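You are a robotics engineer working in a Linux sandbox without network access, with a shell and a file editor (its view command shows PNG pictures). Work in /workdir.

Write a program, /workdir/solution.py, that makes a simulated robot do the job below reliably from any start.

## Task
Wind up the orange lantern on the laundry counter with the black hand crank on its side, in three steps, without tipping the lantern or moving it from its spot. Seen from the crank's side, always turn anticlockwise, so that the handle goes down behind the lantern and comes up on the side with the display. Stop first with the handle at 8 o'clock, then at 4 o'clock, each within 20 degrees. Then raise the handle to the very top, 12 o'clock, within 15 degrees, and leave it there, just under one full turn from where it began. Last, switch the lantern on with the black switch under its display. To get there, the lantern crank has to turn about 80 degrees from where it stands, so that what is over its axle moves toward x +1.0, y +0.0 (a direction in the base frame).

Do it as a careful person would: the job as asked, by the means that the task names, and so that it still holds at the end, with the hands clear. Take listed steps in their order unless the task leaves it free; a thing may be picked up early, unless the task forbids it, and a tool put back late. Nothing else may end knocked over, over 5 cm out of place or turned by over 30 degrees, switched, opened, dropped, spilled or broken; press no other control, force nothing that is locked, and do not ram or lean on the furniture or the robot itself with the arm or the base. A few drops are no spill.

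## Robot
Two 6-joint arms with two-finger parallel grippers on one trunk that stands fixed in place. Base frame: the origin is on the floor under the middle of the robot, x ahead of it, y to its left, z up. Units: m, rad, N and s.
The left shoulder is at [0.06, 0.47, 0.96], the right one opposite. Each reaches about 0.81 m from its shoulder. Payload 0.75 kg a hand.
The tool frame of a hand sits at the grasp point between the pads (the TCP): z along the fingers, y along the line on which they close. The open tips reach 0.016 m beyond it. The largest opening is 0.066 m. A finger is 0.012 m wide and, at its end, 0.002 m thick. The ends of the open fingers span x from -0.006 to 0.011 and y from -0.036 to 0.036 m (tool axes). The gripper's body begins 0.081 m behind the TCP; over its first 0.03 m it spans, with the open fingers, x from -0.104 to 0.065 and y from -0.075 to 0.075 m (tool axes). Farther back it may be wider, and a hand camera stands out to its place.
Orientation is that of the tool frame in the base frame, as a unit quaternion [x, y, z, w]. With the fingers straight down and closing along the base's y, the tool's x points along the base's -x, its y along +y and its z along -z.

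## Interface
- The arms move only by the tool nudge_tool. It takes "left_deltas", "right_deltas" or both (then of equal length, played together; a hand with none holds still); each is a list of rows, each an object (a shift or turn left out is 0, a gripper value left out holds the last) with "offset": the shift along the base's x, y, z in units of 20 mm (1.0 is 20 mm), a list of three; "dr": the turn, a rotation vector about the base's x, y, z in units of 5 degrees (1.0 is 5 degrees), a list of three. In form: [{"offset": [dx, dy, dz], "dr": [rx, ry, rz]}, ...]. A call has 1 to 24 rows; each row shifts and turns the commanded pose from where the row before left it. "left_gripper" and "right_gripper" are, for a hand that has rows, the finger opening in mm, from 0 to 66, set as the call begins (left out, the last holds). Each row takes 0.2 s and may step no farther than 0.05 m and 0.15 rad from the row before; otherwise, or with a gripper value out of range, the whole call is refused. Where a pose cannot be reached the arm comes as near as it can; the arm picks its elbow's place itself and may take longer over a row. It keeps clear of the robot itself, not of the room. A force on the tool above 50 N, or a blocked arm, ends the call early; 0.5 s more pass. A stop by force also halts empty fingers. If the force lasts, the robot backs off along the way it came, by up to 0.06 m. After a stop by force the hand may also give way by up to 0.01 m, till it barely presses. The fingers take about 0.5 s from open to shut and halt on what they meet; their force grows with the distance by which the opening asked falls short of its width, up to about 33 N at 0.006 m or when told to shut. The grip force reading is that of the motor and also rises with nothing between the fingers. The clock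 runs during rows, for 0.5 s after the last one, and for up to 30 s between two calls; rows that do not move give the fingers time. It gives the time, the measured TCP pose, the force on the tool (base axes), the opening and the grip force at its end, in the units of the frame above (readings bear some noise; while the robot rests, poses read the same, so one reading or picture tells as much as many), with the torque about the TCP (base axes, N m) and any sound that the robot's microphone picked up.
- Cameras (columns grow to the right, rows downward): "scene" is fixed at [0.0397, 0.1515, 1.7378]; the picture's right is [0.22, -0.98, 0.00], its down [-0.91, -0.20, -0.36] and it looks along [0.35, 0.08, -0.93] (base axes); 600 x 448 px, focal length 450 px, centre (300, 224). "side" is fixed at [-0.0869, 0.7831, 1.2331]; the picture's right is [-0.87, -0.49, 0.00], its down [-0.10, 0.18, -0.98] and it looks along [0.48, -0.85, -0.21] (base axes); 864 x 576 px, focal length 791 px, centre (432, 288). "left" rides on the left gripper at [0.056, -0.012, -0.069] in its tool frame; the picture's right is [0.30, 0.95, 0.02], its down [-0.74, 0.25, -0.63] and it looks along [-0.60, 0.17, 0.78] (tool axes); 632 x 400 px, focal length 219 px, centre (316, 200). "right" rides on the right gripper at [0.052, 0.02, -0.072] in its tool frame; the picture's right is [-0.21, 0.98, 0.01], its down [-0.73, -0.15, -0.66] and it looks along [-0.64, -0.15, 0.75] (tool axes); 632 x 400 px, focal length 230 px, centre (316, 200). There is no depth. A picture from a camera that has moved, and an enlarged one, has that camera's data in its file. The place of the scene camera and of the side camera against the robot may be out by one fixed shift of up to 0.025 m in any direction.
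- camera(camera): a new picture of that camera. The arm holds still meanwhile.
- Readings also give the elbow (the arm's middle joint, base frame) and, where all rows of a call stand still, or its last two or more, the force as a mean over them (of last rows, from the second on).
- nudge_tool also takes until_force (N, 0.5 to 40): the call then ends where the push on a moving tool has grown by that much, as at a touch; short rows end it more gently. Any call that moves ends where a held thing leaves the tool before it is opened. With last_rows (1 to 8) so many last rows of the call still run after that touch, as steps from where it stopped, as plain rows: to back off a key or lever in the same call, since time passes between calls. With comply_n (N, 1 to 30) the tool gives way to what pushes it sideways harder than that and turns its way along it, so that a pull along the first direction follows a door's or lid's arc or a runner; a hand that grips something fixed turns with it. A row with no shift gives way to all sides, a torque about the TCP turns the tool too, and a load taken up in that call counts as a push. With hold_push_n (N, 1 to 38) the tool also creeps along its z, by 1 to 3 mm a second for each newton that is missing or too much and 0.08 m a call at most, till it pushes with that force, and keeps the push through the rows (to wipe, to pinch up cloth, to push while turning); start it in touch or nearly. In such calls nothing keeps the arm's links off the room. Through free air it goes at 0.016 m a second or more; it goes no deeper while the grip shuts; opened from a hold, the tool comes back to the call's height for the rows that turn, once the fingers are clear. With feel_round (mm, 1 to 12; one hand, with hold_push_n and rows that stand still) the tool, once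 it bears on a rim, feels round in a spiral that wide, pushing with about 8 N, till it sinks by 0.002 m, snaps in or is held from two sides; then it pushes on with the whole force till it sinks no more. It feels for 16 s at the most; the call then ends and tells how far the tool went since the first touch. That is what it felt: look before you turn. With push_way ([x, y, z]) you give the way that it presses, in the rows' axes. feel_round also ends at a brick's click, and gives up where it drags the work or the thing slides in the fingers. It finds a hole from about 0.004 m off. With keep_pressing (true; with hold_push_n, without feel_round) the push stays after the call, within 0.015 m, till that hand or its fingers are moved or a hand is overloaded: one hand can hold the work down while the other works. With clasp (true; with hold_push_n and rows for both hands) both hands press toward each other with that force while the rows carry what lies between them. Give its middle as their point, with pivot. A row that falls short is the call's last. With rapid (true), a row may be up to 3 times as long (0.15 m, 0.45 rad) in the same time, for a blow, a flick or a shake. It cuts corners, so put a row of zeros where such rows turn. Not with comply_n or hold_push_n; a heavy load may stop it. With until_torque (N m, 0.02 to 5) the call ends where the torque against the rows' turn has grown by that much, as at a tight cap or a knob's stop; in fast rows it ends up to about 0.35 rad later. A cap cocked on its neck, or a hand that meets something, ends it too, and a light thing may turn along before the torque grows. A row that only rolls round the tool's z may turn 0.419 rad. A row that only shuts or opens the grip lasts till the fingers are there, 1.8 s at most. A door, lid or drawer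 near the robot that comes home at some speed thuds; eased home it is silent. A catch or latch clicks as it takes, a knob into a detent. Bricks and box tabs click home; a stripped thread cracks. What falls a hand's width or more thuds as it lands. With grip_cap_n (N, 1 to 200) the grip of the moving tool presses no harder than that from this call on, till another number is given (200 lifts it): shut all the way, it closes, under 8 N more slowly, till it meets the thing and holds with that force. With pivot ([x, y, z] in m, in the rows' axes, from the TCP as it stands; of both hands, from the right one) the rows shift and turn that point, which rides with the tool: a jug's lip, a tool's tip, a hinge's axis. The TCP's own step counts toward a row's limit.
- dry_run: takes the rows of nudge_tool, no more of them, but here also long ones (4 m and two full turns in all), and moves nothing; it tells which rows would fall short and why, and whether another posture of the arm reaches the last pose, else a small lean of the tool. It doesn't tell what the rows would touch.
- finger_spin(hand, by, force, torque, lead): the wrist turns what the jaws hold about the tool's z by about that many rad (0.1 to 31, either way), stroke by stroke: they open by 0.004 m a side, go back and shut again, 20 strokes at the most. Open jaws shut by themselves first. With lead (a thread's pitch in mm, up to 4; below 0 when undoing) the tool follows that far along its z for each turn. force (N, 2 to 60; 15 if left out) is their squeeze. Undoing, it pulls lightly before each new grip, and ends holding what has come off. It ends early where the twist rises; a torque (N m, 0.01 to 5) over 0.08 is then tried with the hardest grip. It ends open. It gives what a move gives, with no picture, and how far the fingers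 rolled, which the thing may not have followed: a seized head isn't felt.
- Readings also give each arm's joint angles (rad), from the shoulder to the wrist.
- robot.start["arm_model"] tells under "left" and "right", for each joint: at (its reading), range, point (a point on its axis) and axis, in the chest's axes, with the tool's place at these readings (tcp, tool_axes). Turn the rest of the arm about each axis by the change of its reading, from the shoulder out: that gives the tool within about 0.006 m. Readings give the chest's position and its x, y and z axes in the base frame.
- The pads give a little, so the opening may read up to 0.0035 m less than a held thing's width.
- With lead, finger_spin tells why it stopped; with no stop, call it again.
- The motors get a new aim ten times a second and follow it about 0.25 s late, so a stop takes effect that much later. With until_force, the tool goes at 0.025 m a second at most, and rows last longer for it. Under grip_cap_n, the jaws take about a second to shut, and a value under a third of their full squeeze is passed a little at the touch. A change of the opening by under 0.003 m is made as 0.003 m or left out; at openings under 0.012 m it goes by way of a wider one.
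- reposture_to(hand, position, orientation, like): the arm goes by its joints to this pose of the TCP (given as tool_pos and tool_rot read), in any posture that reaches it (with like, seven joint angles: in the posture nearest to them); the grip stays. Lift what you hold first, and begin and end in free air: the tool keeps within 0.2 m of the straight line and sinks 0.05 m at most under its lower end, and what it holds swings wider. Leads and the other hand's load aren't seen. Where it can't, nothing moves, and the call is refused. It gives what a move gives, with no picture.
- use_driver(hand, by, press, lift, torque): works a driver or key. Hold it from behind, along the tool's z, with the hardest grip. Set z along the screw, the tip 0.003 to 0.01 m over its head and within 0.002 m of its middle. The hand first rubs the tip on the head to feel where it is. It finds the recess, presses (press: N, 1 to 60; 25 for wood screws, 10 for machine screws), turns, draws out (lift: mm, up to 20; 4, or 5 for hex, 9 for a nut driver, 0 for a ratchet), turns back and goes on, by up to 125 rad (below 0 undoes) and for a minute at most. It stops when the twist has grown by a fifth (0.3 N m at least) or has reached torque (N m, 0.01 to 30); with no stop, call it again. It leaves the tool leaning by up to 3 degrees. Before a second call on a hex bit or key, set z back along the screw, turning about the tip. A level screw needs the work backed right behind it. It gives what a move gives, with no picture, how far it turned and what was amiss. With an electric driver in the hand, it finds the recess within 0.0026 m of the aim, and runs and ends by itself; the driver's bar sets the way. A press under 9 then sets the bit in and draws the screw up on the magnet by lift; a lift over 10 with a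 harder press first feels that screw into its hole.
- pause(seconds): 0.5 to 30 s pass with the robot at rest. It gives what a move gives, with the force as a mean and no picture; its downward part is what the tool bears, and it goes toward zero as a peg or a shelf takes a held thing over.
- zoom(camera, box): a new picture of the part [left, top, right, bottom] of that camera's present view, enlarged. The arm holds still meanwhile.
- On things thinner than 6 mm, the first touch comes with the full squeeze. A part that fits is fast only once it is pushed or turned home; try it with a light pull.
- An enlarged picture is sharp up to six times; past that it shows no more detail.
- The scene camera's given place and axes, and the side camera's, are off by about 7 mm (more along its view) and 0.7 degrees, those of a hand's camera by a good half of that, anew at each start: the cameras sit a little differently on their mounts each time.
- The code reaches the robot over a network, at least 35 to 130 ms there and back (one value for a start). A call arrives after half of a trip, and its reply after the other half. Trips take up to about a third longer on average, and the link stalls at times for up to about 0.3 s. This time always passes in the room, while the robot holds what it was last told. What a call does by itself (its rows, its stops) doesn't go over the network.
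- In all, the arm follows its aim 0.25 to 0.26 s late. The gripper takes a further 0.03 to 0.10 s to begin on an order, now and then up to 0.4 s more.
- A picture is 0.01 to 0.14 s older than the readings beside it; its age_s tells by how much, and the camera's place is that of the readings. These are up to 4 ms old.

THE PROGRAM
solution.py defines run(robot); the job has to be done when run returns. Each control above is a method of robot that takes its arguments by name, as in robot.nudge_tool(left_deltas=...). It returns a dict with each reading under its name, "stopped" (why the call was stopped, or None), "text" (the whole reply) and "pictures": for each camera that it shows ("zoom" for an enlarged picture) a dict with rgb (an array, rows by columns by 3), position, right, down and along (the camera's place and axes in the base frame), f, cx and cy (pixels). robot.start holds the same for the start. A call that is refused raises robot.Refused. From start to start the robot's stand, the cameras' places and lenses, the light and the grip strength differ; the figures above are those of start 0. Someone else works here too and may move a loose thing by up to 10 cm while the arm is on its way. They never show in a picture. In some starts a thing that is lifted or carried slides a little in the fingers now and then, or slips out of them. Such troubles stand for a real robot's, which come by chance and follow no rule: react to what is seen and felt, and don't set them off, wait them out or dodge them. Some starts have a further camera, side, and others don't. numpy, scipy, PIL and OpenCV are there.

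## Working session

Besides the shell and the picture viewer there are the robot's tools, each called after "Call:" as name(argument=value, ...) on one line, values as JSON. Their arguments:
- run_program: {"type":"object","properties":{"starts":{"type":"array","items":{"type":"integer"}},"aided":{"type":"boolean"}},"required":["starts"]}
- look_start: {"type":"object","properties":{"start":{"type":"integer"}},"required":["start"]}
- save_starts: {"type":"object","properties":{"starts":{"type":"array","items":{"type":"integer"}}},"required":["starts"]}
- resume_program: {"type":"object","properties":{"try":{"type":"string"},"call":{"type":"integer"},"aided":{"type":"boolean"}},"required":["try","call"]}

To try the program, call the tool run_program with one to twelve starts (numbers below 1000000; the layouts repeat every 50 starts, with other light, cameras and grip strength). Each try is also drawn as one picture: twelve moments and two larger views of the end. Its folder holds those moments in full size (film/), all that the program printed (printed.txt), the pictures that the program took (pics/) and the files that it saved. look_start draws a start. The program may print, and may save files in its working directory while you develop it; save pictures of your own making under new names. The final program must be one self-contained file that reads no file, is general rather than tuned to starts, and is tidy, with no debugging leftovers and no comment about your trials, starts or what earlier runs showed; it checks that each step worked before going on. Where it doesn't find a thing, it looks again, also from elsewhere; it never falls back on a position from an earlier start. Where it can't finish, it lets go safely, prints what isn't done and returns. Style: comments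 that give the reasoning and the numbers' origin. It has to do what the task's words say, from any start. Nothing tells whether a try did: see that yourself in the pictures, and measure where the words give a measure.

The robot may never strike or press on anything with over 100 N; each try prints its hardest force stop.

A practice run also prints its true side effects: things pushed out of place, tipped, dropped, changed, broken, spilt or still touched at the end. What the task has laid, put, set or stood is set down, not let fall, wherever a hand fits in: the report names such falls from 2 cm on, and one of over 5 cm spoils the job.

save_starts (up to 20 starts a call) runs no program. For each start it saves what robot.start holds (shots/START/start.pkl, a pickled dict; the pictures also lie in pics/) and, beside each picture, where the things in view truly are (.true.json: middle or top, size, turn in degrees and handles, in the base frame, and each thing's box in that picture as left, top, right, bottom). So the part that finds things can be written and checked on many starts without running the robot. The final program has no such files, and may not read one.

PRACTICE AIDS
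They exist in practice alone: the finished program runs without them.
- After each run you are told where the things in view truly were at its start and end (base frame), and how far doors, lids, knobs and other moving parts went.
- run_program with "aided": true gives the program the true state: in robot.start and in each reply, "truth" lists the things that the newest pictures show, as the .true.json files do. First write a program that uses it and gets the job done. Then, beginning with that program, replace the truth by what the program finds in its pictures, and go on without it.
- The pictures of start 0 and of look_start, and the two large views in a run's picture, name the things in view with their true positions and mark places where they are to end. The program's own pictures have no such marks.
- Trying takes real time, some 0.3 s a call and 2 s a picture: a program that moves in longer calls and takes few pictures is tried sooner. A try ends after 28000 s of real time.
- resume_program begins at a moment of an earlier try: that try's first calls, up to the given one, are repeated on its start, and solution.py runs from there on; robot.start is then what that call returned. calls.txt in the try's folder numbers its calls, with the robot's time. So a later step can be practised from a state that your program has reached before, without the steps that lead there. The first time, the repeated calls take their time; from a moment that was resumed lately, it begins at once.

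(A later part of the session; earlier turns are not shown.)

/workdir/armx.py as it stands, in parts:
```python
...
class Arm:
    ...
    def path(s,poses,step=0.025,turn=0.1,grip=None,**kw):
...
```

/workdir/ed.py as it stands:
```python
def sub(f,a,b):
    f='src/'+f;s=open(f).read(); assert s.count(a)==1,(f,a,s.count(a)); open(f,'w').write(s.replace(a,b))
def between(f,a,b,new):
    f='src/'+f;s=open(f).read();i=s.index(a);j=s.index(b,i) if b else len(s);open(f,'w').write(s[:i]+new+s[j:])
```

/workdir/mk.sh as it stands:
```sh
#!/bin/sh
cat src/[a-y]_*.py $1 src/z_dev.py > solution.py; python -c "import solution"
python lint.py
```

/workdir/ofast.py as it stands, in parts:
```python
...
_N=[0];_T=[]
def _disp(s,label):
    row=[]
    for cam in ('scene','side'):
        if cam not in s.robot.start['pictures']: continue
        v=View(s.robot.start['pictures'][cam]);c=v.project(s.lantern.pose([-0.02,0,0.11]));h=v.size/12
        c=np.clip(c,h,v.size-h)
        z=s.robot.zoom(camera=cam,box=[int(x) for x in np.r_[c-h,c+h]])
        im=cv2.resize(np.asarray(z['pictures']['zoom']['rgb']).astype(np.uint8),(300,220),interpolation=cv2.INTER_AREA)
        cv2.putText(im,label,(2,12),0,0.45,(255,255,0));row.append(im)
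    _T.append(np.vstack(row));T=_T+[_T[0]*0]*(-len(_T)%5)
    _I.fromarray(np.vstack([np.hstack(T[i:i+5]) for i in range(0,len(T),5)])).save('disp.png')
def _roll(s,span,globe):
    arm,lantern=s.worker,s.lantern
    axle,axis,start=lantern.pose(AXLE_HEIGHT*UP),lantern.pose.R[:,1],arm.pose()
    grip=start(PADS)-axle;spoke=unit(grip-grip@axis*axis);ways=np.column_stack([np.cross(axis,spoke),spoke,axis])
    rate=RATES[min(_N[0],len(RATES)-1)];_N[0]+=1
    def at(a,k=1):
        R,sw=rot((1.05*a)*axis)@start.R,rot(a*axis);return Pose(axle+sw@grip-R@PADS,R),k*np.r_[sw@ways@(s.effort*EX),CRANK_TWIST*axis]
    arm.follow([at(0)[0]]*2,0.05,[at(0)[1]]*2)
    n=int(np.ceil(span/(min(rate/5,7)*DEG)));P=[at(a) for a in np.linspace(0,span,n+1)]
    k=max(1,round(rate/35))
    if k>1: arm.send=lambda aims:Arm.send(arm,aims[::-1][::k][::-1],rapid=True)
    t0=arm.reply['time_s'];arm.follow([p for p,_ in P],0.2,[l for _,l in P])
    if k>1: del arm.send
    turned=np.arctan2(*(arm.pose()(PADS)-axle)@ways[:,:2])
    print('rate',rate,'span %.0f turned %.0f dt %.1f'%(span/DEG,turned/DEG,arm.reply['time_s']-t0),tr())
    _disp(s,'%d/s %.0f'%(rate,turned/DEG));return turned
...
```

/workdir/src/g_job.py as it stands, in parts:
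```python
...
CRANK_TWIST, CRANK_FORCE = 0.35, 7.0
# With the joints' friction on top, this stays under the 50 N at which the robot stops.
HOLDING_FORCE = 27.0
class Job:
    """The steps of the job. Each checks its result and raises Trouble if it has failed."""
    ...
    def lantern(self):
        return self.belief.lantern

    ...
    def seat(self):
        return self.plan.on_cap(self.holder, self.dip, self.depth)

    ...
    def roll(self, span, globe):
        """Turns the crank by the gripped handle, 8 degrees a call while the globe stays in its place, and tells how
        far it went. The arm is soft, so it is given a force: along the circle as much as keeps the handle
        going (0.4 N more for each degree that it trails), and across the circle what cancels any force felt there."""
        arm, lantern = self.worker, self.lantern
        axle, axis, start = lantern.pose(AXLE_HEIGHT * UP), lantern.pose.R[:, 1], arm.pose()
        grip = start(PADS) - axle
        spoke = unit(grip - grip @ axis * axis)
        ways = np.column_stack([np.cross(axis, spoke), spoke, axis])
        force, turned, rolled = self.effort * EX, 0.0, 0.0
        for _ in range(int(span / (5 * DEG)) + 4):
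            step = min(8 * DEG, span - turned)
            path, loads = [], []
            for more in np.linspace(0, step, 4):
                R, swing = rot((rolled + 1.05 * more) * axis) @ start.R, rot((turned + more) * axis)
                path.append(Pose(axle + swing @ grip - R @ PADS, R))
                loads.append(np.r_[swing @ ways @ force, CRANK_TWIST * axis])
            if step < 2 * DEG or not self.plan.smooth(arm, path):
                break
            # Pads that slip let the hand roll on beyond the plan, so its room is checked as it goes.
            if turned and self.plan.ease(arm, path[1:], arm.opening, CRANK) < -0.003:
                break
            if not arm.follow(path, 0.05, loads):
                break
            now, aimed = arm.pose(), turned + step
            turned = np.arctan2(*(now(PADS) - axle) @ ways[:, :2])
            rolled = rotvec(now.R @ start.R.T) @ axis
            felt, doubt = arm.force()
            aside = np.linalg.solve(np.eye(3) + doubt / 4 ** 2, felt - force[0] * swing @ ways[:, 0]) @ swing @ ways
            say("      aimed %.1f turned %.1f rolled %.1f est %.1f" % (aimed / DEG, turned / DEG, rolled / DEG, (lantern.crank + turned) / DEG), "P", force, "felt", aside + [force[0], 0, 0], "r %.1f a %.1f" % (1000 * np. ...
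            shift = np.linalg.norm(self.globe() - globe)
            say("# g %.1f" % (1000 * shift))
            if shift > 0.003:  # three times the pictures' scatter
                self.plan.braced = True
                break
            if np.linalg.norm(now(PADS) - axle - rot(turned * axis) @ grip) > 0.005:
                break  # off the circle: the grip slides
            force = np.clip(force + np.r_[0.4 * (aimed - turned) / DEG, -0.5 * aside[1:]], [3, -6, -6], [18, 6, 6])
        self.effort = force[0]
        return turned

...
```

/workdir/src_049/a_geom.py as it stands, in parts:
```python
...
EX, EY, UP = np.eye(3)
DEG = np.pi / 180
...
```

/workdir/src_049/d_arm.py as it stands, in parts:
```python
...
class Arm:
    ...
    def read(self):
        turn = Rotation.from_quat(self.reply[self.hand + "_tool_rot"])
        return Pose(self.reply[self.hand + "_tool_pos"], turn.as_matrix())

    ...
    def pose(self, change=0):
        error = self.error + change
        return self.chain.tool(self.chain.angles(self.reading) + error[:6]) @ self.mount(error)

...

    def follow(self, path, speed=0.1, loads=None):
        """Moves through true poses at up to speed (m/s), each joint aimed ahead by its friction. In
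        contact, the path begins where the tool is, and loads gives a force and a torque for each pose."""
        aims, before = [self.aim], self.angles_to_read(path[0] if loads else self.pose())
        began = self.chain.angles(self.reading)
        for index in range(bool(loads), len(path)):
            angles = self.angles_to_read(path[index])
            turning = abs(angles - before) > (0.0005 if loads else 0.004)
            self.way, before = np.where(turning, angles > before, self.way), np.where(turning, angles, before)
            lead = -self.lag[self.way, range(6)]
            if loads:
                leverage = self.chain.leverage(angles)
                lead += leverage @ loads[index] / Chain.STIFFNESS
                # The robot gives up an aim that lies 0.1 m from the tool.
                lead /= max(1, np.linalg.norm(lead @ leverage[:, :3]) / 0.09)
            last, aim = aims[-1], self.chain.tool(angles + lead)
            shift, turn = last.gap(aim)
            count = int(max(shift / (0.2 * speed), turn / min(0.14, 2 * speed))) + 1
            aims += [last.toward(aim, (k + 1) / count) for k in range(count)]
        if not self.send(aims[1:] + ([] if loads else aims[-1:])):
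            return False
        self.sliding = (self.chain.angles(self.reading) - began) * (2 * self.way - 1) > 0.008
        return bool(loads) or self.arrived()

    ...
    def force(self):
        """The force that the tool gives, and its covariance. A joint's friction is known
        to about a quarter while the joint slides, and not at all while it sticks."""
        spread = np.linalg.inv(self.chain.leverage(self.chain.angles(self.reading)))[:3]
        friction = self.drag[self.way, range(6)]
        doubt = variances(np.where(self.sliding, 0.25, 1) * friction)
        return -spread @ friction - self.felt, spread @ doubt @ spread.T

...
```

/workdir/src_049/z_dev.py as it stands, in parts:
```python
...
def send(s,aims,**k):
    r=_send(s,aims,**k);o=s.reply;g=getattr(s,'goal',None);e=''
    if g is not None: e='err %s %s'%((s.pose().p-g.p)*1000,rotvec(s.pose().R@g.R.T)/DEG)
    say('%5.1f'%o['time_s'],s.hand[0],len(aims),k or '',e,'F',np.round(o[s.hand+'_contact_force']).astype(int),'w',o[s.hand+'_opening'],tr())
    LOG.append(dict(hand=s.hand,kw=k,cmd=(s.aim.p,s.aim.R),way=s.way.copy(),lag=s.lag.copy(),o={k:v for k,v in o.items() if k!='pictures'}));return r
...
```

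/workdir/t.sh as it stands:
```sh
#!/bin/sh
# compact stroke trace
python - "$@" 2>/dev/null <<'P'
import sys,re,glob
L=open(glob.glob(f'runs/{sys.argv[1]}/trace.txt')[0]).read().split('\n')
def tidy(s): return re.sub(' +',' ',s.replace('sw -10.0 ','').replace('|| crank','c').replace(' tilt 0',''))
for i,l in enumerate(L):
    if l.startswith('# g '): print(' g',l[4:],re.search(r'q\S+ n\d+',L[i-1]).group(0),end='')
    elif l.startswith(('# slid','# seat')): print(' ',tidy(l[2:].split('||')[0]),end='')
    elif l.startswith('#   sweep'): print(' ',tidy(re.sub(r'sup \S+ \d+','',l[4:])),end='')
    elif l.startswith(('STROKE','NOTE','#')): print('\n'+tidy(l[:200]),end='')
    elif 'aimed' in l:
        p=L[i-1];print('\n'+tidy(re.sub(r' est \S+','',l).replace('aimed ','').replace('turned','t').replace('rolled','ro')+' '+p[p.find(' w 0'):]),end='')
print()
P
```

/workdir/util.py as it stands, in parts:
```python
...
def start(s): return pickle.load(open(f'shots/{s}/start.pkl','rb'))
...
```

View /workdir/runs/054_start15/disp.png

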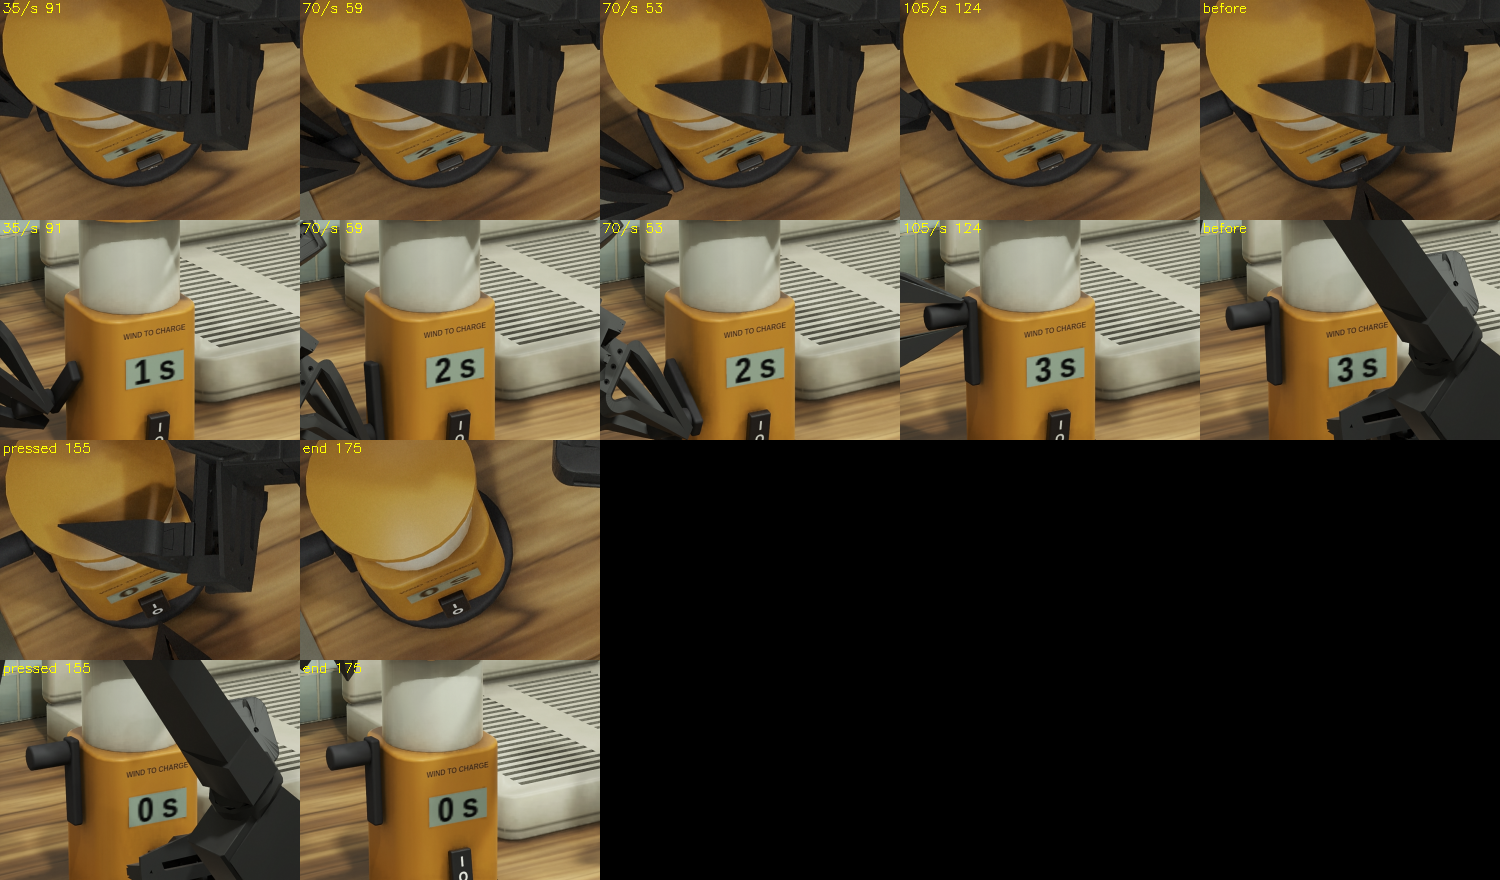

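```bash
cd /workdir && rm -rf src_054 && cp -r src src_054 && cat > e1.py <<'E'
from ed import *
d='d_arm.py'
sub(d,'''    def follow(self, path, speed=0.1, loads=None):
        """Moves through true poses at up to speed (m/s), each joint aimed ahead by its friction. In
        contact, the path begins where the tool is, and loads gives a force and a torque for each pose."""
''','''    def follow(self, path, speed=0.1, loads=None, rapid=False):
        """Moves through true poses at up to speed (m/s), or with rapid in one row each, each joint aimed ahead by its
        friction. In contact, the path begins where the tool is, and loads gives a force and a torque for each pose."""
''')
sub(d,'''            count = int(max(''','''            count = 1 if rapid else int(max(''')
sub(d,'''([] if loads else aims[-1:])):''','''([] if loads else aims[-1:]), rapid=rapid):''')
g='g_job.py'
sub(g,'''step = min(8 * DEG, span - turned)''','''step = (span - turned) / max(1, round((span - turned) / CRANK_STEP))''')
sub(g,'''arm.follow(path, 0.05, loads):''','''arm.follow([path[0], path[0], path[-1]], loads=[loads[0], loads[0], loads[-1]], rapid=True):''')
sub(g,'''# With the joints' friction on top''','''# The dynamo gives nothing at 15 degrees a second, so the crank goes in brisk steps of one row, 0.2 s.
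CRANK_STEP = 12 * DEG
# With the joints' friction on top''')
sub('z_dev.py',"len(aims),k or ''","len(aims),{a:b for a,b in k.items() if a!='rapid'} or ''")
E
python e1.py
python - <<'E'
s=open('ofast.py').read()
s=s[:s.index('def _roll')].replace("('scene','side')","(['side'] if 'side' in s.robot.start['pictures'] else ['scene'])").replace('(300,220)','(200,147)').replace('%5','%7').replace('i+5','i+7').replace('T),5)','T),7)').replace('[-0.02,0,0.11]','[-0.02,0,0.12]').replace("cv2.putText(im,label,(2,12),0,0.45,(255,255,0))","cv2.putText(im,label+' %s'%z.get('time_s',''),(2,12),0,0.45,(255,0,0))")
s+='''
_r=Job.roll
def _roll(s,*a):
    t=_r(s,*a);_disp(s,'%.0f'%((s.lantern.crank+t)/DEG));return t
Job.roll=_roll
_c=Job.clicked
def _cl(s):
    r=_c(s)
    if r and not _N[0]:
        _N[0]=1
        for i in range(7): _disp(s,'on %.1f'%(s.robot.pause(seconds=0.5)['time_s'] if i else s.worker.reply['time_s']))
    return r
Job.clicked=_cl
'''
open('odisp.py','w').write(s)
E
./mk.sh odisp.py | grep -v -e long -e unused
```

```text
(no output)
```

Call:
run_program(starts=[15], aided=true)

```text
start 15: the program ran to its end; ended at 222 s after 151 calls; force stops 0; side effects: none; picture: runs/055_start15/film.png
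truly, at the start (base frame, m): lantern crank middle [0.418, 0.173, 0.988], turned to 40.0 degrees (shut 0.0, open 360.0); lantern switch middle [0.342, 0.119, 0.927], turned to -10.0 degrees (shut -10.0, open 10.0); left loafer middle [0.389, -0.583, 0.919], turned 3.0 degrees; hand towel middle [0.459, 0.59, 0.944], its own corners [[0.286, 0.571, 0.826], [0.609, 0.576, 0.815], [0.621, 0.592, 0.847], [0.306, 0.617, 0.827]], 12% lying open; tea towel middle [0.593, 0.504, 1.196], its own corners [[0.449, 0.503, 1.093], [0.722, 0.485, 1.102], [0.731, 0.515, 1.095], [0.46, 0.523, 1.104]], 12% lying open; shoe dryer button middle [0.456, -0.272, 0.902], slid to -0.0 (shut 0.0, open 0.003); canvas shoe middle [0.355, -0.232, 0.919], turned -4.0 degrees; right loafer middle [0.679, -0.496, 0.919], turned -89.0 degrees; shoe polisher switch middle [0.592, -0.717, 0.992], turned to -10.0 degrees (shut -10.0, open 10.0); wind-up lantern middle [0.391, 0.115, 0.993], turned -95.0 degrees; bead scoop middle [0.354, -0.831, 0.903], turned 174.0 degrees; shoe polisher middle [0.655, -0.816, 0.992], turned -91.0 degrees; shoe dryer middle [0.626, -0.165, 0.952], turned -91.0 degrees
truly, at the end (base frame, m): lantern crank middle [0.395, 0.175, 0.996], turned to 359.3 degrees (shut 0.0, open 360.0); lantern switch middle [0.341, 0.118, 0.927], turned to 10.0 degrees (shut -10.0, open 10.0); wind-up lantern middle [0.39, 0.114, 0.993], turned -94.0 degrees; canvas shoe middle [0.355, -0.232, 0.919], turned -4.0 degrees; shoe dryer button middle [0.456, -0.272, 0.902], slid to -0.0 (shut 0.0, open 0.003); tea towel middle [0.593, 0.504, 1.196], its own corners [[0.449, 0.503, 1.093], [0.722, 0.485, 1.102], [0.731, 0.515, 1.095], [0.46, 0.523, 1.104]], 12% lying open; hand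 towel middle [0.459, 0.59, 0.944], its own corners [[0.286, 0.571, 0.826], [0.609, 0.576, 0.815], [0.621, 0.592, 0.847], [0.306, 0.617, 0.827]], 12% lying open; shoe dryer middle [0.626, -0.165, 0.952], turned -91.0 degrees
truly, parts that move: lantern crank turns from 0 (shut) to 360 (open) degrees: 40 at the start, 40 to 359.3 on the way, 359.3 at the end; lantern switch turns from -10 (shut) to 10 (open) degrees: -10 at the start, -10 to 10 on the way, 10 at the end; shoe dryer button slides from 0 (shut) to 3 (open) mm: -0 at the start, -0 to -0 on the way, -0 at the end; shoe polisher switch turns from -10 (shut) to 10 (open) degrees: -10 at the start, -10 to -10 on the way, -10 at the end; sewing drawer slides from 0 (shut) to 390 (open) mm: 0 at the start, 0 to 0 on the way, 0 at the end
The handle rests +3 degrees from 8 o'clock.
The handle rests +0 degrees from 4 o'clock.
The handle rests +1 degrees from 12 o'clock.
The switch has clicked over.
{'tilt': 0, 'back': 1.0, 'top': 359.3, 'shift': 1, 'yaw': 1.0, 't': 222.0} || crank 359.3 sw 10.0 d[-1 -1] yaw +1 tilt 0 [] ['pressed 6 [-53.6   0.6  58.2] ']
```

View /workdir/runs/055_start15/disp.png

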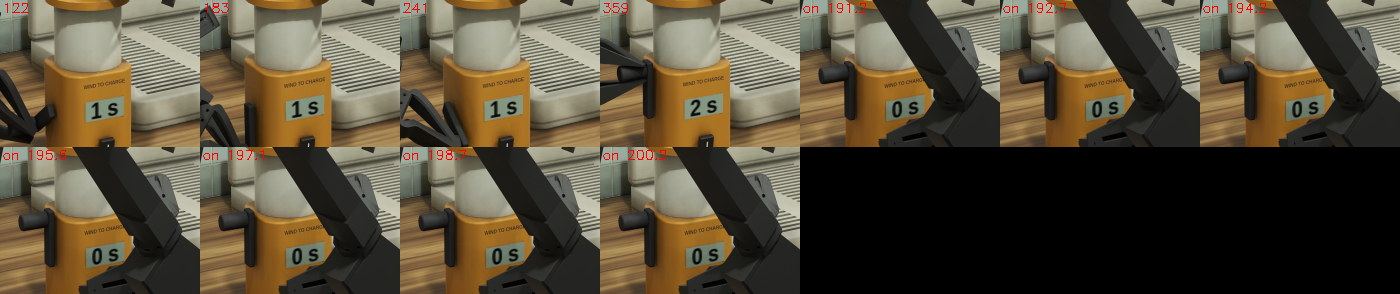

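```bash
cd /workdir && cat > tt.sh <<'E'
#!/bin/sh
./t.sh "$1" | sed -E 's/ w 0\.[0-9]+//; s/ q0\.[0-9]+ n[0-9]+//; s/ a 7[0-9.]+//; s/sweep q[0-9.]+ crank ([0-9.]+) c [0-9.]+ d\[[^]]*\] yaw [-+0-9]+/see \1/; s/ seat.*//' | cut -c1-200
E
chmod +x tt.sh; ./tt.sh '055*' | head -24
```

```text
  see 39.4
# held 18.0 0.008 [ 2. 5.3 31.1] gap 0.07727301148363772 
STROKE 46/26:80 e7 False
 11.5 t 14.6 ro 12.9 P [7. 0. 0.] felt [ 1.4 -4.3 2.4] r 45.2 c 54.3 d[ 0 -1] yaw +0 g 0.1
 27.8 t 33.2 ro 27.5 P [ 5.7 2.2 -1.2] felt [ 1. -4.1 0.8] r 45.6 c 72.4 d[ 0 -1] yaw +0 g 0.0
 44.9 t 47.8 ro 40.8 P [ 3.6 4.2 -1.6] felt [ 2.8 -1. -1.8] r 46.4 c 87.1 d[ 0 -1] yaw +0 g 0.1
 58.6 t 60.9 ro 53.2 P [ 3. 4.7 -0.7] felt [3.3 0.2 0.6] r 46.5 c 100.6 d[ 0 -1] yaw +0 g 0.1
 70.6 t 73.2 ro 64.7 P [ 3. 4.6 -1. ] felt [ 5.9 0.6 -0.1] r 46.9 c 113.1 d[ 0 -1] yaw +0 g 0.1
 80.3 t 82.0 ro 73.5 P [ 3. 4.3 -1. ] felt [5.7 0.6 1.2] r 47.0 c 122.5 d[ 0 -1] yaw +0 g 0.1  see 123.2  slid [ 3.8 -1.3] -0.4 
# stop 123.17958775914352 c 123.1 d[ 0 -1] yaw +0
STROKE 42/34:58 e3 True
 11.7 t 15.8 ro 13.4 P [5. 0. 0.] felt [ 3.2 2.7 -4.5] r 46.1 c 137.5 d[0 0] yaw +0 g 0.6
 26.4 t 28.1 ro 25.4 P [ 3.4 -1.4 2.3] felt [ 2.8 -0.2 -1.2] r 46.4 c 149.9 d[0 0] yaw +0 g 0.6
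 38.2 t 40.0 ro 37.0 P [ 3. -1.3 2.9] felt [ 3.3 -1. 1.5] r 46.7 c 161.3 d[0 0] yaw +0 g 0.5
 49.2 t 50.5 ro 48.0 P [ 3. -0.8 2.1] felt [ 0.1 -0.7 -0.1] r 46.7 c 172.1 d[0 0] yaw +0 g 0.4
 58.4 t 59.6 ro 56.9 P [ 3. -0.4 2.1] felt [ 3.3 -1.7 1.4] r 46.9 c 181.1 d[0 0] yaw +0 g 0.4  see 181.8  slid [ 2.5 -1. ] -0.1 
STROKE 38/2:58 e6 True
 11.6 t 14.6 ro 13.6 P [5. 0. 0.] felt [ 2.6 -0.2 -1.5] r 45.5 c 194.7 d[0 0] yaw +0 g 0.1
 25.5 t 26.5 ro 26.0 P [3.8 0.1 0.8] felt [3.4 0.6 0. ] r 45.4 c 207.0 d[0 0] yaw +0 g 0.1
 37.0 t 38.5 ro 38.2 P [ 3.4 -0.2 0.7] felt [ 3. -0.4 0.8] r 45.7 c 219.1 d[0 0] yaw +0 g 0.1
 48.4 t 49.2 ro 49.3 P [ 3. -0. 0.3] felt [ 0.7 -0.2 -1.9] r 45.6 c 230.0 d[0 0] yaw +0 g 0.2
 58.2 t 59.3 ro 59.5 P [3. 0.1 1.3] felt [ 1.5 -0.8 0.5] r 45.2 c 240.1 d[0 0] yaw +0 g 0.2  see 240.4  slid [ 3.1 -0.7] 0.5 
# stop 240.37964661284423 c 240.4 d[0 0] yaw +0
STROKE 38/22:117 e5 True
```

```bash
cd /workdir && cat > e1.py <<'E'
from ed import *
d='d_arm.py'
between(d,'''        """Moves through true poses at up to speed''','''        aims, before = ''','''        """Moves through true poses at up to speed (m/s), each joint aimed ahead by its friction. In
        contact, the path begins where the tool is, and loads gives a force and a torque for each pose."""
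        row_turn = min(0.44 if rapid else 0.14, 2 * speed)  # just under what the robot allows in a row
''')
sub(d,'''1 if rapid else int(max(shift / (0.2 * speed), turn / min(0.14, 2 * speed))) + 1''','''int(max(shift / (0.2 * speed), turn / row_turn)) + 1''')
g='g_job.py'
sub(g,'''# The dynamo gives nothing at 15 degrees a second, so the crank goes in brisk steps of one row, 0.2 s.
CRANK_STEP = 12 * DEG
''','')
between(g,'''        """Turns the crank by the gripped handle''','''        arm, lantern = self.worker''','''        """Turns the crank by the gripped handle, step by step while the globe stays in its place, and tells how
        far it went. The arm is soft, so it is given a force: along the circle as much as keeps the handle
        going (0.4 N more for each degree that it trails), and across the circle what cancels any force felt there."""
''')
sub(g,'''        force, turned, rolled = self.effort * EX, 0.0, 0.0
''','''        force, turned, rolled, easy = self.effort * EX, 0.0, 0.0, False
''')
sub(g,'''int(span / (5 * DEG)) + 4''','''int(span / (8 * DEG)) + 4''')
sub(g,'''            step = (span - turned) / max(1, round((span - turned) / CRANK_STEP))
''','''            # A step takes the handle 11 mm on, and so a slipping lantern no farther; 16 mm where it goes easily.
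            step = (span - turned) / (1 + abs(span - turned) // ((20 if easy else 14) * DEG))
''')
sub(g,'''            if not arm.follow([path[0], path[0], path[-1]], loads=[loads[0], loads[0], loads[-1]], rapid=True):
''','''            # The dynamo charges only when turned briskly: one row sets the force, and one makes the whole step.
            if not arm.follow([path[0], path[0], path[-1]], 0.22, [loads[0], loads[0], loads[-1]], rapid=True):
''')
sub(g,'''            force = np.clip(force + np.r_[0.4 * (aimed - turned) / DEG, -0.5 * aside[1:]], [3, -6, -6], [18, 6, 6])
''','''            force = np.clip(force + np.r_[0.4 * (aimed - turned) / DEG, -0.5 * aside[1:]], [3, -6, -6], [18, 6, 6])
            easy = force[0] < CRANK_FORCE
''')
E
python e1.py
python - <<'E'
s=open('odisp.py').read()
s=s[:s.index('_r=Job.roll')]+'''
_so=Job.switch_on
def _s(s): _disp(s,'wound');_so(s)
Job.switch_on=_s
_c=Job.clicked
def _cl(s):
    r=_c(s)
    if r and not _N[0]:
        _N[0]=1;_disp(s,'on');_disp(s,'on2')
    return r
Job.clicked=_cl
'''
open('odisp.py','w').write(s)
E
./mk.sh; ./mk.sh odisp.py >/dev/null
```

```text
unused member Fit support
```

Call:
run_program(starts=[15,9,102,63], aided=true)

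```text
start 15: the program ran to its end; ended at 197 s after 123 calls; force stops 0; side effects: none; picture: runs/056_start15/film.png
truly, at the start (base frame, m): lantern crank middle [0.418, 0.173, 0.988], turned to 40.0 degrees (shut 0.0, open 360.0); lantern switch middle [0.342, 0.119, 0.927], turned to -10.0 degrees (shut -10.0, open 10.0); left loafer middle [0.389, -0.583, 0.919], turned 3.0 degrees; hand towel middle [0.459, 0.59, 0.944], its own corners [[0.286, 0.571, 0.826], [0.609, 0.576, 0.815], [0.621, 0.592, 0.847], [0.306, 0.617, 0.827]], 12% lying open; tea towel middle [0.593, 0.504, 1.196], its own corners [[0.449, 0.503, 1.093], [0.722, 0.485, 1.102], [0.731, 0.515, 1.095], [0.46, 0.523, 1.104]], 12% lying open; shoe dryer button middle [0.456, -0.272, 0.902], slid to -0.0 (shut 0.0, open 0.003); canvas shoe middle [0.355, -0.232, 0.919], turned -4.0 degrees; right loafer middle [0.679, -0.496, 0.919], turned -89.0 degrees; shoe polisher switch middle [0.592, -0.717, 0.992], turned to -10.0 degrees (shut -10.0, open 10.0); wind-up lantern middle [0.391, 0.115, 0.993], turned -95.0 degrees; bead scoop middle [0.354, -0.831, 0.903], turned 174.0 degrees; shoe polisher middle [0.655, -0.816, 0.992], turned -91.0 degrees; shoe dryer middle [0.626, -0.165, 0.952], turned -91.0 degrees
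truly, at the end (base frame, m): lantern crank middle [0.393, 0.175, 0.996], turned to 357.3 degrees (shut 0.0, open 360.0); lantern switch middle [0.341, 0.119, 0.927], turned to 10.0 degrees (shut -10.0, open 10.0); wind-up lantern middle [0.39, 0.115, 0.993], turned -95.0 degrees; canvas shoe middle [0.355, -0.232, 0.919], turned -4.0 degrees; shoe dryer button middle [0.456, -0.272, 0.902], slid to -0.0 (shut 0.0, open 0.003); tea towel middle [0.593, 0.504, 1.196], its own corners [[0.449, 0.503, 1.093], [0.722, 0.485, 1.102], [0.731, 0.515, 1.095], [0.46, 0.523, 1.104]], 12% lying open; hand towel middle [0.459, 0.59, 0.944], its own corners [[0.286, 0.571, 0.826], [0.609, 0.576, 0.815], [0.621, 0.592, 0.847], [0.306, 0.617, 0.827]], 12% lying open; shoe dryer middle [0.626, -0.165, 0.952], turned -91.0 degrees
truly, parts that move: lantern crank turns from 0 (shut) to 360 (open) degrees: 40 at the start, 40 to 357.3 on the way, 357.3 at the end; lantern switch turns from -10 (shut) to 10 (open) degrees: -10 at the start, -10 to 10 on the way, 10 at the end; shoe dryer button slides from 0 (shut) to 3 (open) mm: -0 at the start, -0 to -0 on the way, -0 at the end; shoe polisher switch turns from -10 (shut) to 10 (open) degrees: -10 at the start, -10 to -10 on the way, -10 at the end; sewing drawer slides from 0 (shut) to 390 (open) mm: 0 at the start, 0 to 0 on the way, 0 at the end
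The handle rests +3 degrees from 8 o'clock.
The handle rests +2 degrees from 4 o'clock.
The handle rests -1 degrees from 12 o'clock.
The switch has clicked over.
{'tilt': 0, 'back': 0.6, 'top': 357.3, 'shift': 1, 'yaw': 0, 't': 196.6} || crank 357.3 sw 10.0 d[-1  0] yaw +0 tilt 0 [] ['pressed 3 [-54.3   1.5  56.6] ']

start 9: the program ran to its end; ended at 370 s after 240 calls; force stops 0; side effects: none; picture: runs/056_start9/film.png
truly, at the start (base frame, m): lantern crank middle [0.525, 0.051, 0.982], turned to 40.0 degrees (shut 0.0, open 360.0); lantern switch middle [0.455, -0.011, 0.921], turned to -10.0 degrees (shut -10.0, open 10.0); wind-up lantern middle [0.504, -0.01, 0.987], turned -89.0 degrees; canvas shoe middle [0.471, -0.35, 0.913], turned -3.0 degrees; hand towel middle [0.557, 0.474, 0.938], its own corners [[0.385, 0.451, 0.82], [0.707, 0.463, 0.809], [0.719, 0.479, 0.841], [0.403, 0.497, 0.821]], 12% lying open; shoe dryer button middle [0.573, -0.388, 0.896], slid to -0.0 (shut 0.0, open 0.003)
truly, at the end (base frame, m): lantern crank middle [0.49, 0.057, 0.99], turned to 356.5 degrees (shut 0.0, open 360.0); lantern switch middle [0.443, -0.004, 0.921], turned to 10.0 degrees (shut -10.0, open 10.0); wind-up lantern middle [0.492, -0.004, 0.987], turned -90.0 degrees; canvas shoe middle [0.471, -0.35, 0.913], turned -3.0 degrees; shoe dryer button middle [0.573, -0.388, 0.896], slid to -0.0 (shut 0.0, open 0.003); tea towel middle [0.693, 0.391, 1.19], its own corners [[0.549, 0.387, 1.087], [0.822, 0.375, 1.096], [0.831, 0.404, 1.089], [0.559, 0.407, 1.098]], 12% lying open
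truly, parts that move: lantern crank turns from 0 (shut) to 360 (open) degrees: 40 at the start, 39.9 to 356.5 on the way, 356.5 at the end; lantern switch turns from -10 (shut) to 10 (open) degrees: -10 at the start, -10 to 10 on the way, 10 at the end; shoe dryer button slides from 0 (shut) to 3 (open) mm: -0 at the start, -0 to -0 on the way, -0 at the end; sewing drawer slides from 0 (shut) to 390 (open) mm: 0 at the start, 0 to 0 on the way, 0 at the end
The handle rests +0 degrees from 8 o'clock.
The handle rests +0 degrees from 4 o'clock.
The handle rests -3 degrees from 12 o'clock.
The switch has clicked over.
{'tilt': 0, 'back': 0.2, 'top': 356.5, 'shift': 15, 'yaw': 7.0, 't': 369.6} || crank 356.5 sw 10.0 d[-12   6] yaw -1 tilt 0 [] ['pressed 3 [-54.2   0.3  54.7] ']

start 102: the program ran to its end; ended at 310 s after 209 calls; force stops 0; side effects: none; picture: runs/056_start102/film.png
truly, at the start (base frame, m): lantern crank middle [0.412, 0.158, 0.981], turned to 40.0 degrees (shut 0.0, open 360.0); lantern switch middle [0.418, 0.064, 0.919], turned to -10.0 degrees (shut -10.0, open 10.0); wind-up lantern middle [0.447, 0.104, 0.986], turned -37.0 degrees; canvas shoe middle [0.469, -0.239, 0.912], turned 3.0 degrees; hand towel middle [0.466, 0.59, 0.936], its own corners [[0.298, 0.548, 0.818], [0.617, 0.595, 0.808], [0.627, 0.612, 0.84], [0.311, 0.596, 0.82]], 12% lying open; shoe dryer button middle [0.575, -0.266, 0.895], slid to -0.0 (shut 0.0, open 0.003); tea towel middle [0.61, 0.521, 1.188], its own corners [[0.467, 0.502, 1.085], [0.741, 0.519, 1.094], [0.746, 0.55, 1.087], [0.476, 0.523, 1.096]], 12% lying open
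truly, at the end (base frame, m): lantern crank middle [0.394, 0.125, 0.989], turned to 357.6 degrees (shut 0.0, open 360.0); lantern switch middle [0.418, 0.051, 0.92], turned to 10.0 degrees (shut -10.0, open 10.0); wind-up lantern middle [0.446, 0.092, 0.986], turned -34.0 degrees; canvas shoe middle [0.469, -0.239, 0.912], turned 3.0 degrees
truly, parts that move: lantern crank turns from 0 (shut) to 360 (open) degrees: 40 at the start, 38.6 to 357.6 on the way, 357.6 at the end; lantern switch turns from -10 (shut) to 10 (open) degrees: -10 at the start, -10 to 10 on the way, 10 at the end; shoe dryer button slides from 0 (shut) to 3 (open) mm: -0 at the start, -0 to -0 on the way, -0 at the end; sewing drawer slides from 0 (shut) to 390 (open) mm: 0 at the start, 0 to 0 on the way, 0 at the end
The handle rests -0 degrees from 8 o'clock.
The handle rests +2 degrees from 4 o'clock.
The handle rests -2 degrees from 12 o'clock.
The switch has clicked over.
{'tilt': 0, 'back': 1.4, 'top': 357.6, 'shift': 12, 'yaw': 8.0, 't': 309.8} || crank 357.6 sw 10.0 d[ -1 -12] yaw +3 tilt 0 [] ['pressed 3 [-56.6  -0.3  55.7] ']

start 63: the program ran to its end; ended at 444 s after 298 calls; force stops 0; side effects: none; picture: runs/056_start63/film.png
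truly, at the start (base frame, m): lantern crank middle [0.546, -0.074, 0.987], turned to 40.0 degrees (shut 0.0, open 360.0); lantern switch middle [0.454, -0.057, 0.925], turned to -10.0 degrees (shut -10.0, open 10.0); wind-up lantern middle [0.485, -0.095, 0.991], turned -141.0 degrees; canvas shoe middle [0.421, -0.443, 0.917], turned -8.0 degrees; shoe dryer button middle [0.519, -0.49, 0.9], slid to -0.0 (shut 0.0, open 0.003); hand towel middle [0.583, 0.37, 0.942], its own corners [[0.41, 0.362, 0.824], [0.732, 0.345, 0.814], [0.746, 0.36, 0.846], [0.433, 0.407, 0.825]], 12% lying open
truly, at the end (base frame, m): lantern crank middle [0.524, -0.053, 0.994], turned to 355.2 degrees (shut 0.0, open 360.0); lantern switch middle [0.448, -0.056, 0.926], turned to 10.0 degrees (shut -10.0, open 10.0); wind-up lantern middle [0.479, -0.094, 0.991], turned -140.0 degrees; canvas shoe middle [0.421, -0.443, 0.917], turned -8.0 degrees; shoe dryer button middle [0.519, -0.49, 0.9], slid to -0.0 (shut 0.0, open 0.003); tea towel middle [0.711, 0.274, 1.194], its own corners [[0.567, 0.284, 1.091], [0.838, 0.246, 1.1], [0.85, 0.275, 1.093], [0.58, 0.302, 1.102]], 12% lying open; hand towel middle [0.583, 0.37, 0.942], its own corners [[0.41, 0.362, 0.824], [0.732, 0.345, 0.814], [0.746, 0.36, 0.846], [0.433, 0.407, 0.825]], 12% lying open
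truly, parts that move: lantern crank turns from 0 (shut) to 360 (open) degrees: 40 at the start, 40 to 355.2 on the way, 355.2 at the end; lantern switch turns from -10 (shut) to 10 (open) degrees: -10 at the start, -10 to 10 on the way, 10 at the end; shoe dryer button slides from 0 (shut) to 3 (open) mm: -0 at the start, -0 to -0 on the way, -0 at the end; sewing drawer slides from 0 (shut) to 390 (open) mm: 0 at the start, 0 to 0 on the way, 0 at the end
The handle rests -2 degrees from 8 o'clock.
The handle rests +0 degrees from 4 o'clock.
The handle rests -4 degrees from 12 o'clock.
The switch has clicked over.
{'tilt': 0, 'back': 0.5, 'top': 355.2, 'shift': 6, 'yaw': 21.0, 't': 443.5} || crank 355.2 sw 10.0 d[-6  1] yaw +1 tilt 0 [] ['pressed 9 [-53.3  -4.1  56.4] ']
```

```bash
cd /workdir && cat > g6.py <<'E'
import sys,glob,numpy as np,cv2
from PIL import Image
T=[]
for f in sorted(glob.glob(f'runs/{sys.argv[1]}*/disp.png')):
    a=np.array(Image.open(f))[:147,:600].copy();cv2.putText(a,f.split('start')[1].split('/')[0],(2,140),0,0.6,(255,255,255),2);T.append(a)
T+=[T[0]*0]*(len(T)%2)
Image.fromarray(np.vstack([np.hstack(T[i:i+2]) for i in range(0,len(T),2)])).save('pics/disp.png')
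E
python g6.py 056; ./tt.sh '056_start9' | head -70
```

```text
  see 40.0
# held 22.0 0.008 [10.3 12.9 36.4] gap 0.07249325742159844 
STROKE 38/118:40 e9 False
 13.4 t 6.8 ro 14.0 P [7. 0. 0.] felt [10.4 2.9 -1.5] r 45.2 c 45.2 d[1 0] yaw +0 g 0.9
 17.9 t 9.6 ro 25.8 P [ 9.6 -1.4 0.8] felt [11. -1.6 -0.9] r 46.1 c 47.1 d[1 0] yaw +0 g 0.8
 19.7 t 10.9 ro 37.0 P [13. -0.6 1.2] felt [12.8 -3.9 2.7] r 46.7 c 47.2 d[1 0] yaw +0 g 0.5
 20.6 t 15.7 ro 47.7 P [16.5 1.3 -0.2] felt [14.4 -5.2 3.3] r 46.2 c 52.4 d[0 0] yaw +0 g 0.6
 27.9 t 31.3 ro 62.2 P [18. 3.9 -1.8] felt [13.1 -7.2 3.4] r 46.0 c 66.4 d[-1 1] yaw +0 g 0.9  see 68.2  slid [-3.8 3. ] 0.4 
STROKE 34/114:52 e4 True
 12.9 t 12.2 ro 13.9 P [11.8 0. 0. ] felt [10.7 -0.6 2.4] r 44.0 c 80.1 d[-1 1] yaw +0 g 0.1
 25.4 t 25.5 ro 28.2 P [12.1 0.3 -1.2] felt [11.1 0.2 1.2] r 43.9 c 93.5 d[-1 1] yaw +0 g 0.3
 38.6 t 37.6 ro 42.5 P [12.1 0.2 -1.8] felt [11.7 0.7 -2. ] r 42.7 c 105.4 d[-1 1] yaw +0 g 0.7
 44.7 t 43.4 ro 50.7 P [12.5 -0.1 -0.8] felt [11.3 -0.3 -1. ] r 42.5 c 111.4 d[-1 1] yaw +0 g 0.7
 51.8 t 52.3 ro 60.1 P [13. -0. -0.3] felt [ 9. 0.8 -1.4] r 42.5 c 119.9 d[-1 1] yaw +0 g 0.7  see 120.2  slid [-3.6 2.9] 0.4 
# stop 120.15594389589891 c 120.1 d[-1 1] yaw +0
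STROKE 42/42:40 e1 False
 13.3 t 11.5 ro 15.1 P [9.9 0. 0. ] felt [11.4 -2.2 2. ] r 47.2 c 130.4 d[-1 1] yaw +1 g 0.2
 21.0 t 23.0 ro 26.2 P [10.6 1.1 -1. ] felt [12.2 0.8 0.5] r 47.4 c 141.7 d[-1 1] yaw +1 g 0.2
 31.5 t 32.9 ro 36.0 P [ 9.8 0.7 -1.3] felt [ 9.8 -1.1 0.9] r 46.9 c 151.4 d[-1 1] yaw +1 g 0.4
 39.9 t 41.1 ro 44.2 P [ 9.2 1.3 -1.7] felt [9. 0. 0.1] r 47.2 c 159.3 d[-1 1] yaw +1 g 0.4  see 159.6  slid [-4.3 3.8] 0.8 
STROKE 42/30:40 e1 True
 13.4 t 11.1 ro 14.8 P [7.9 0. 0. ] felt [ 8.4 -1. 0.4] r 45.8 c 160.1 d[-5 2] yaw +4 g 4.7  see 160.3  slid [-8.3 4.2] 4.5 
# held 22.0 -0.012 [-2.4 -2.5 28.7] gap 0.06697502764360008 
STROKE 42/26:40 e0 True
 13.3 t 11.1 ro 15.2 P [7.9 0. 0. ] felt [ 9.2 -1.5 2.4] r 45.7 c 168.0 d[-7 4] yaw +6 g 3.0  see 168.2  slid [-10. 5.9] 5.5 
STROKE 42/18:36 e0 True
 12.0 t 11.5 ro 13.8 P [7.9 0. 0. ] felt [ 7.9 -0.1 1.7] r 45.8 c 177.3 d[-8 5] yaw +6 g 2.2
 23.7 t 22.8 ro 27.8 P [ 8.1 0.1 -0.9] felt [6.5 0.3 0.4] r 46.7 c 188.6 d[-9 5] yaw +6 g 2.2
 35.9 t 35.7 ro 42.4 P [ 8.5 -0.1 -1.1] felt [ 3.7 0.6 -2.3] r 47.3 c 201.6 d[-9 5] yaw +6 g 2.1  see 201.2  slid [-11.3 7.4] 6.1 
STROKE 38/38:39 e8 True
 12.9 t 11.9 ro 15.0 P [7.8 0. 0. ] felt [7.8 1.9 1.8] r 44.5 c 212.0 d[-9 6] yaw +7 g 1.8
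 25.4 t 25.4 ro 30.2 P [ 8.2 -1. -0.9] felt [ 9.4 -1.3 -0.6] r 44.8 c 225.5 d[-9 7] yaw +7 g 2.0
 38.8 t 39.3 ro 44.9 P [ 8.2 -0.3 -0.6] felt [ 9.2 -2.2 0.3] r 45.3 c 239.9 d[-9 7] yaw +7 g 2.0  see 240.1  slid [-12.1 8.9] 7.1 
# stop 240.13817691742818 c 240.2 d[-9 7] yaw +7
# held 22.0 0.008 [-6.7 -5.2 26.4] gap 0.07188137155296608 
STROKE 38/22:39 e6 True
 13.0 t 14.0 ro 14.6 P [7.5 0. 0. ] felt [ 9. -1.8 -1.1] r 45.3 c 254.4 d[-10 7] yaw +7 g 0.7
 26.4 t 26.9 ro 28.0 P [7.1 0.9 0.5] felt [ 8.4 -2. -4.6] r 45.4 c 267.3 d[-10 7] yaw +7 g 0.7
 38.9 t 38.7 ro 40.8 P [6.9 1.9 2.8] felt [ 9.5 -1.4 -1.5] r 45.4 c 279.3 d[-10 7] yaw +7 g 0.8  see 280.6  slid [-13.2 9.9] 7.1 
STROKE 42/22:38 e5 True
 12.7 t 11.5 ro 13.6 P [7. 0. 0.] felt [ 8.8 -0.3 -3. ] r 46.4 c 292.1 d[-11 8] yaw +7 g 1.4
 24.9 t 25.3 ro 27.6 P [7.5 0.1 1.5] felt [ 9.3 0.3 -3.3] r 45.9 c 305.9 d[-11 8] yaw +7 g 1.1
 38.2 t 37.3 ro 40.6 P [ 7.3 -0. 3.1] felt [10. 1.4 -0.6] r 45.8 c 318.2 d[-11 8] yaw +7 g 1.0  see 320.0  slid [-13.4 10.5] 7.3 
STROKE 46/22:37 e4 True
 12.3 t 7.0 ro 11.9 P [7.4 0. 0. ] felt [ 9.5 1.2 -4.2] r 45.2 c 327.5 d[-12 9] yaw +7 g 1.4
 17.0 t 15.4 ro 21.1 P [ 9.5 -0.6 2.1] felt [10.1 2.2 -2.1] r 44.7 c 335.6 d[-12 9] yaw +7 g 1.1
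 26.2 t 24.8 ro 31.0 P [10.2 -1.7 3.2] felt [11.1 1.4 -1.1] r 44.5 c 344.8 d[-11 8] yaw +7 g 0.6
 37.0 t 36.4 ro 42.2 P [10.7 -2.4 3.7] felt [ 9.5 -0.9 -0.9] r 44.6 c 355.8 d[-11 8] yaw +6 g 0.9  see 356.5  slid [-13.8 10.7] 6.8 
# stop 356.5220905138506 c 356.5 d[-11 8] yaw +6
# press left [ 0. 15. -15.]
NOTE None {'heard': 'click'}
# pressed 3 [-54.2 0.3 54.7] c 356.5 sw 10.0 d[-11 8] yaw +6
# turned -0.12494064126889728 c 356.5 sw 10.0 d[-12 6] yaw +0  sweep q0.68 crank 356.4 c 356.5 sw 10.0 d[-12 6] yaw -1
```

View /workdir/pics/disp.png

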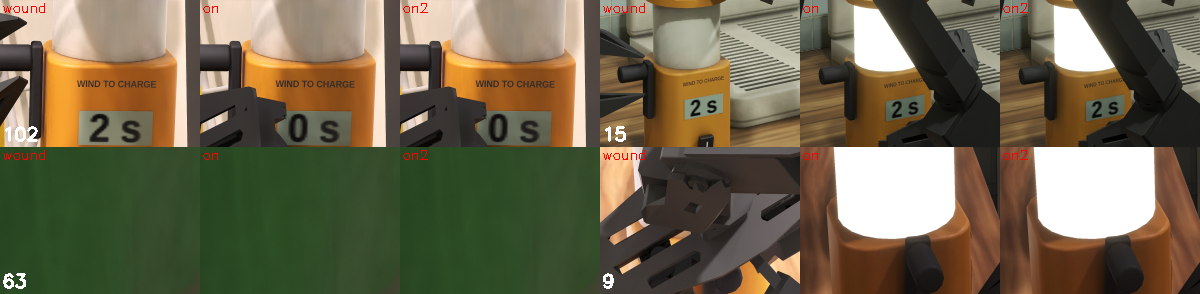

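```bash
cd /workdir && cat > e1.py <<'E'
from ed import *
g='g_job.py'
sub(g,'''        force, turned, rolled, easy = self.effort * EX, 0.0, 0.0, False
''','''        force, turned, rolled, brisk = self.effort * EX, 0.0, 0.0, False
''')
sub(g,'''int(span / (8 * DEG)) + 4''','''int(span / (5 * DEG)) + 4''')
between(g,'''            # A step takes the handle 11 mm on''','''            path, loads = [], []''','''            # The dynamo charges only when turned briskly, but a jerk at a sticking crank drags the lantern along.
            # So a step is 8 degrees in three rows until the handle keeps up, and then a longer one in a single row.
            longest = (20 if force[0] < CRANK_FORCE else 14) if brisk else 8
            step = (span - turned) / (1 + abs(span - turned) // (longest * DEG))
''')
between(g,'''            # The dynamo charges only when turned briskly: one row''','''                break
            now, aimed''','''            if brisk:
                path[1:3], loads[1:3] = path[:1], loads[:1]
            if not arm.follow(path, 0.22 if brisk else 0.05, loads, rapid=brisk):
''')
sub(g,'''            easy = force[0] < CRANK_FORCE
''','''            brisk = bool(aimed - turned < 3 * DEG)
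''')
E
python e1.py; ./mk.sh; python - <<'E'
s=open('odisp.py').read()
s=s.replace("def _s(s): _disp(s,'wound');_so(s)\nJob.switch_on=_s\n","")
s=s.replace("_disp(s,'on');_disp(s,'on2')","_disp(s,'on')").replace("(['side'] if 'side' in s.robot.start['pictures'] else ['scene'])","['scene']")
open('odisp.py','w').write(s)
E
./mk.sh odisp.py >/dev/null
```

```text
unused member Fit support
```

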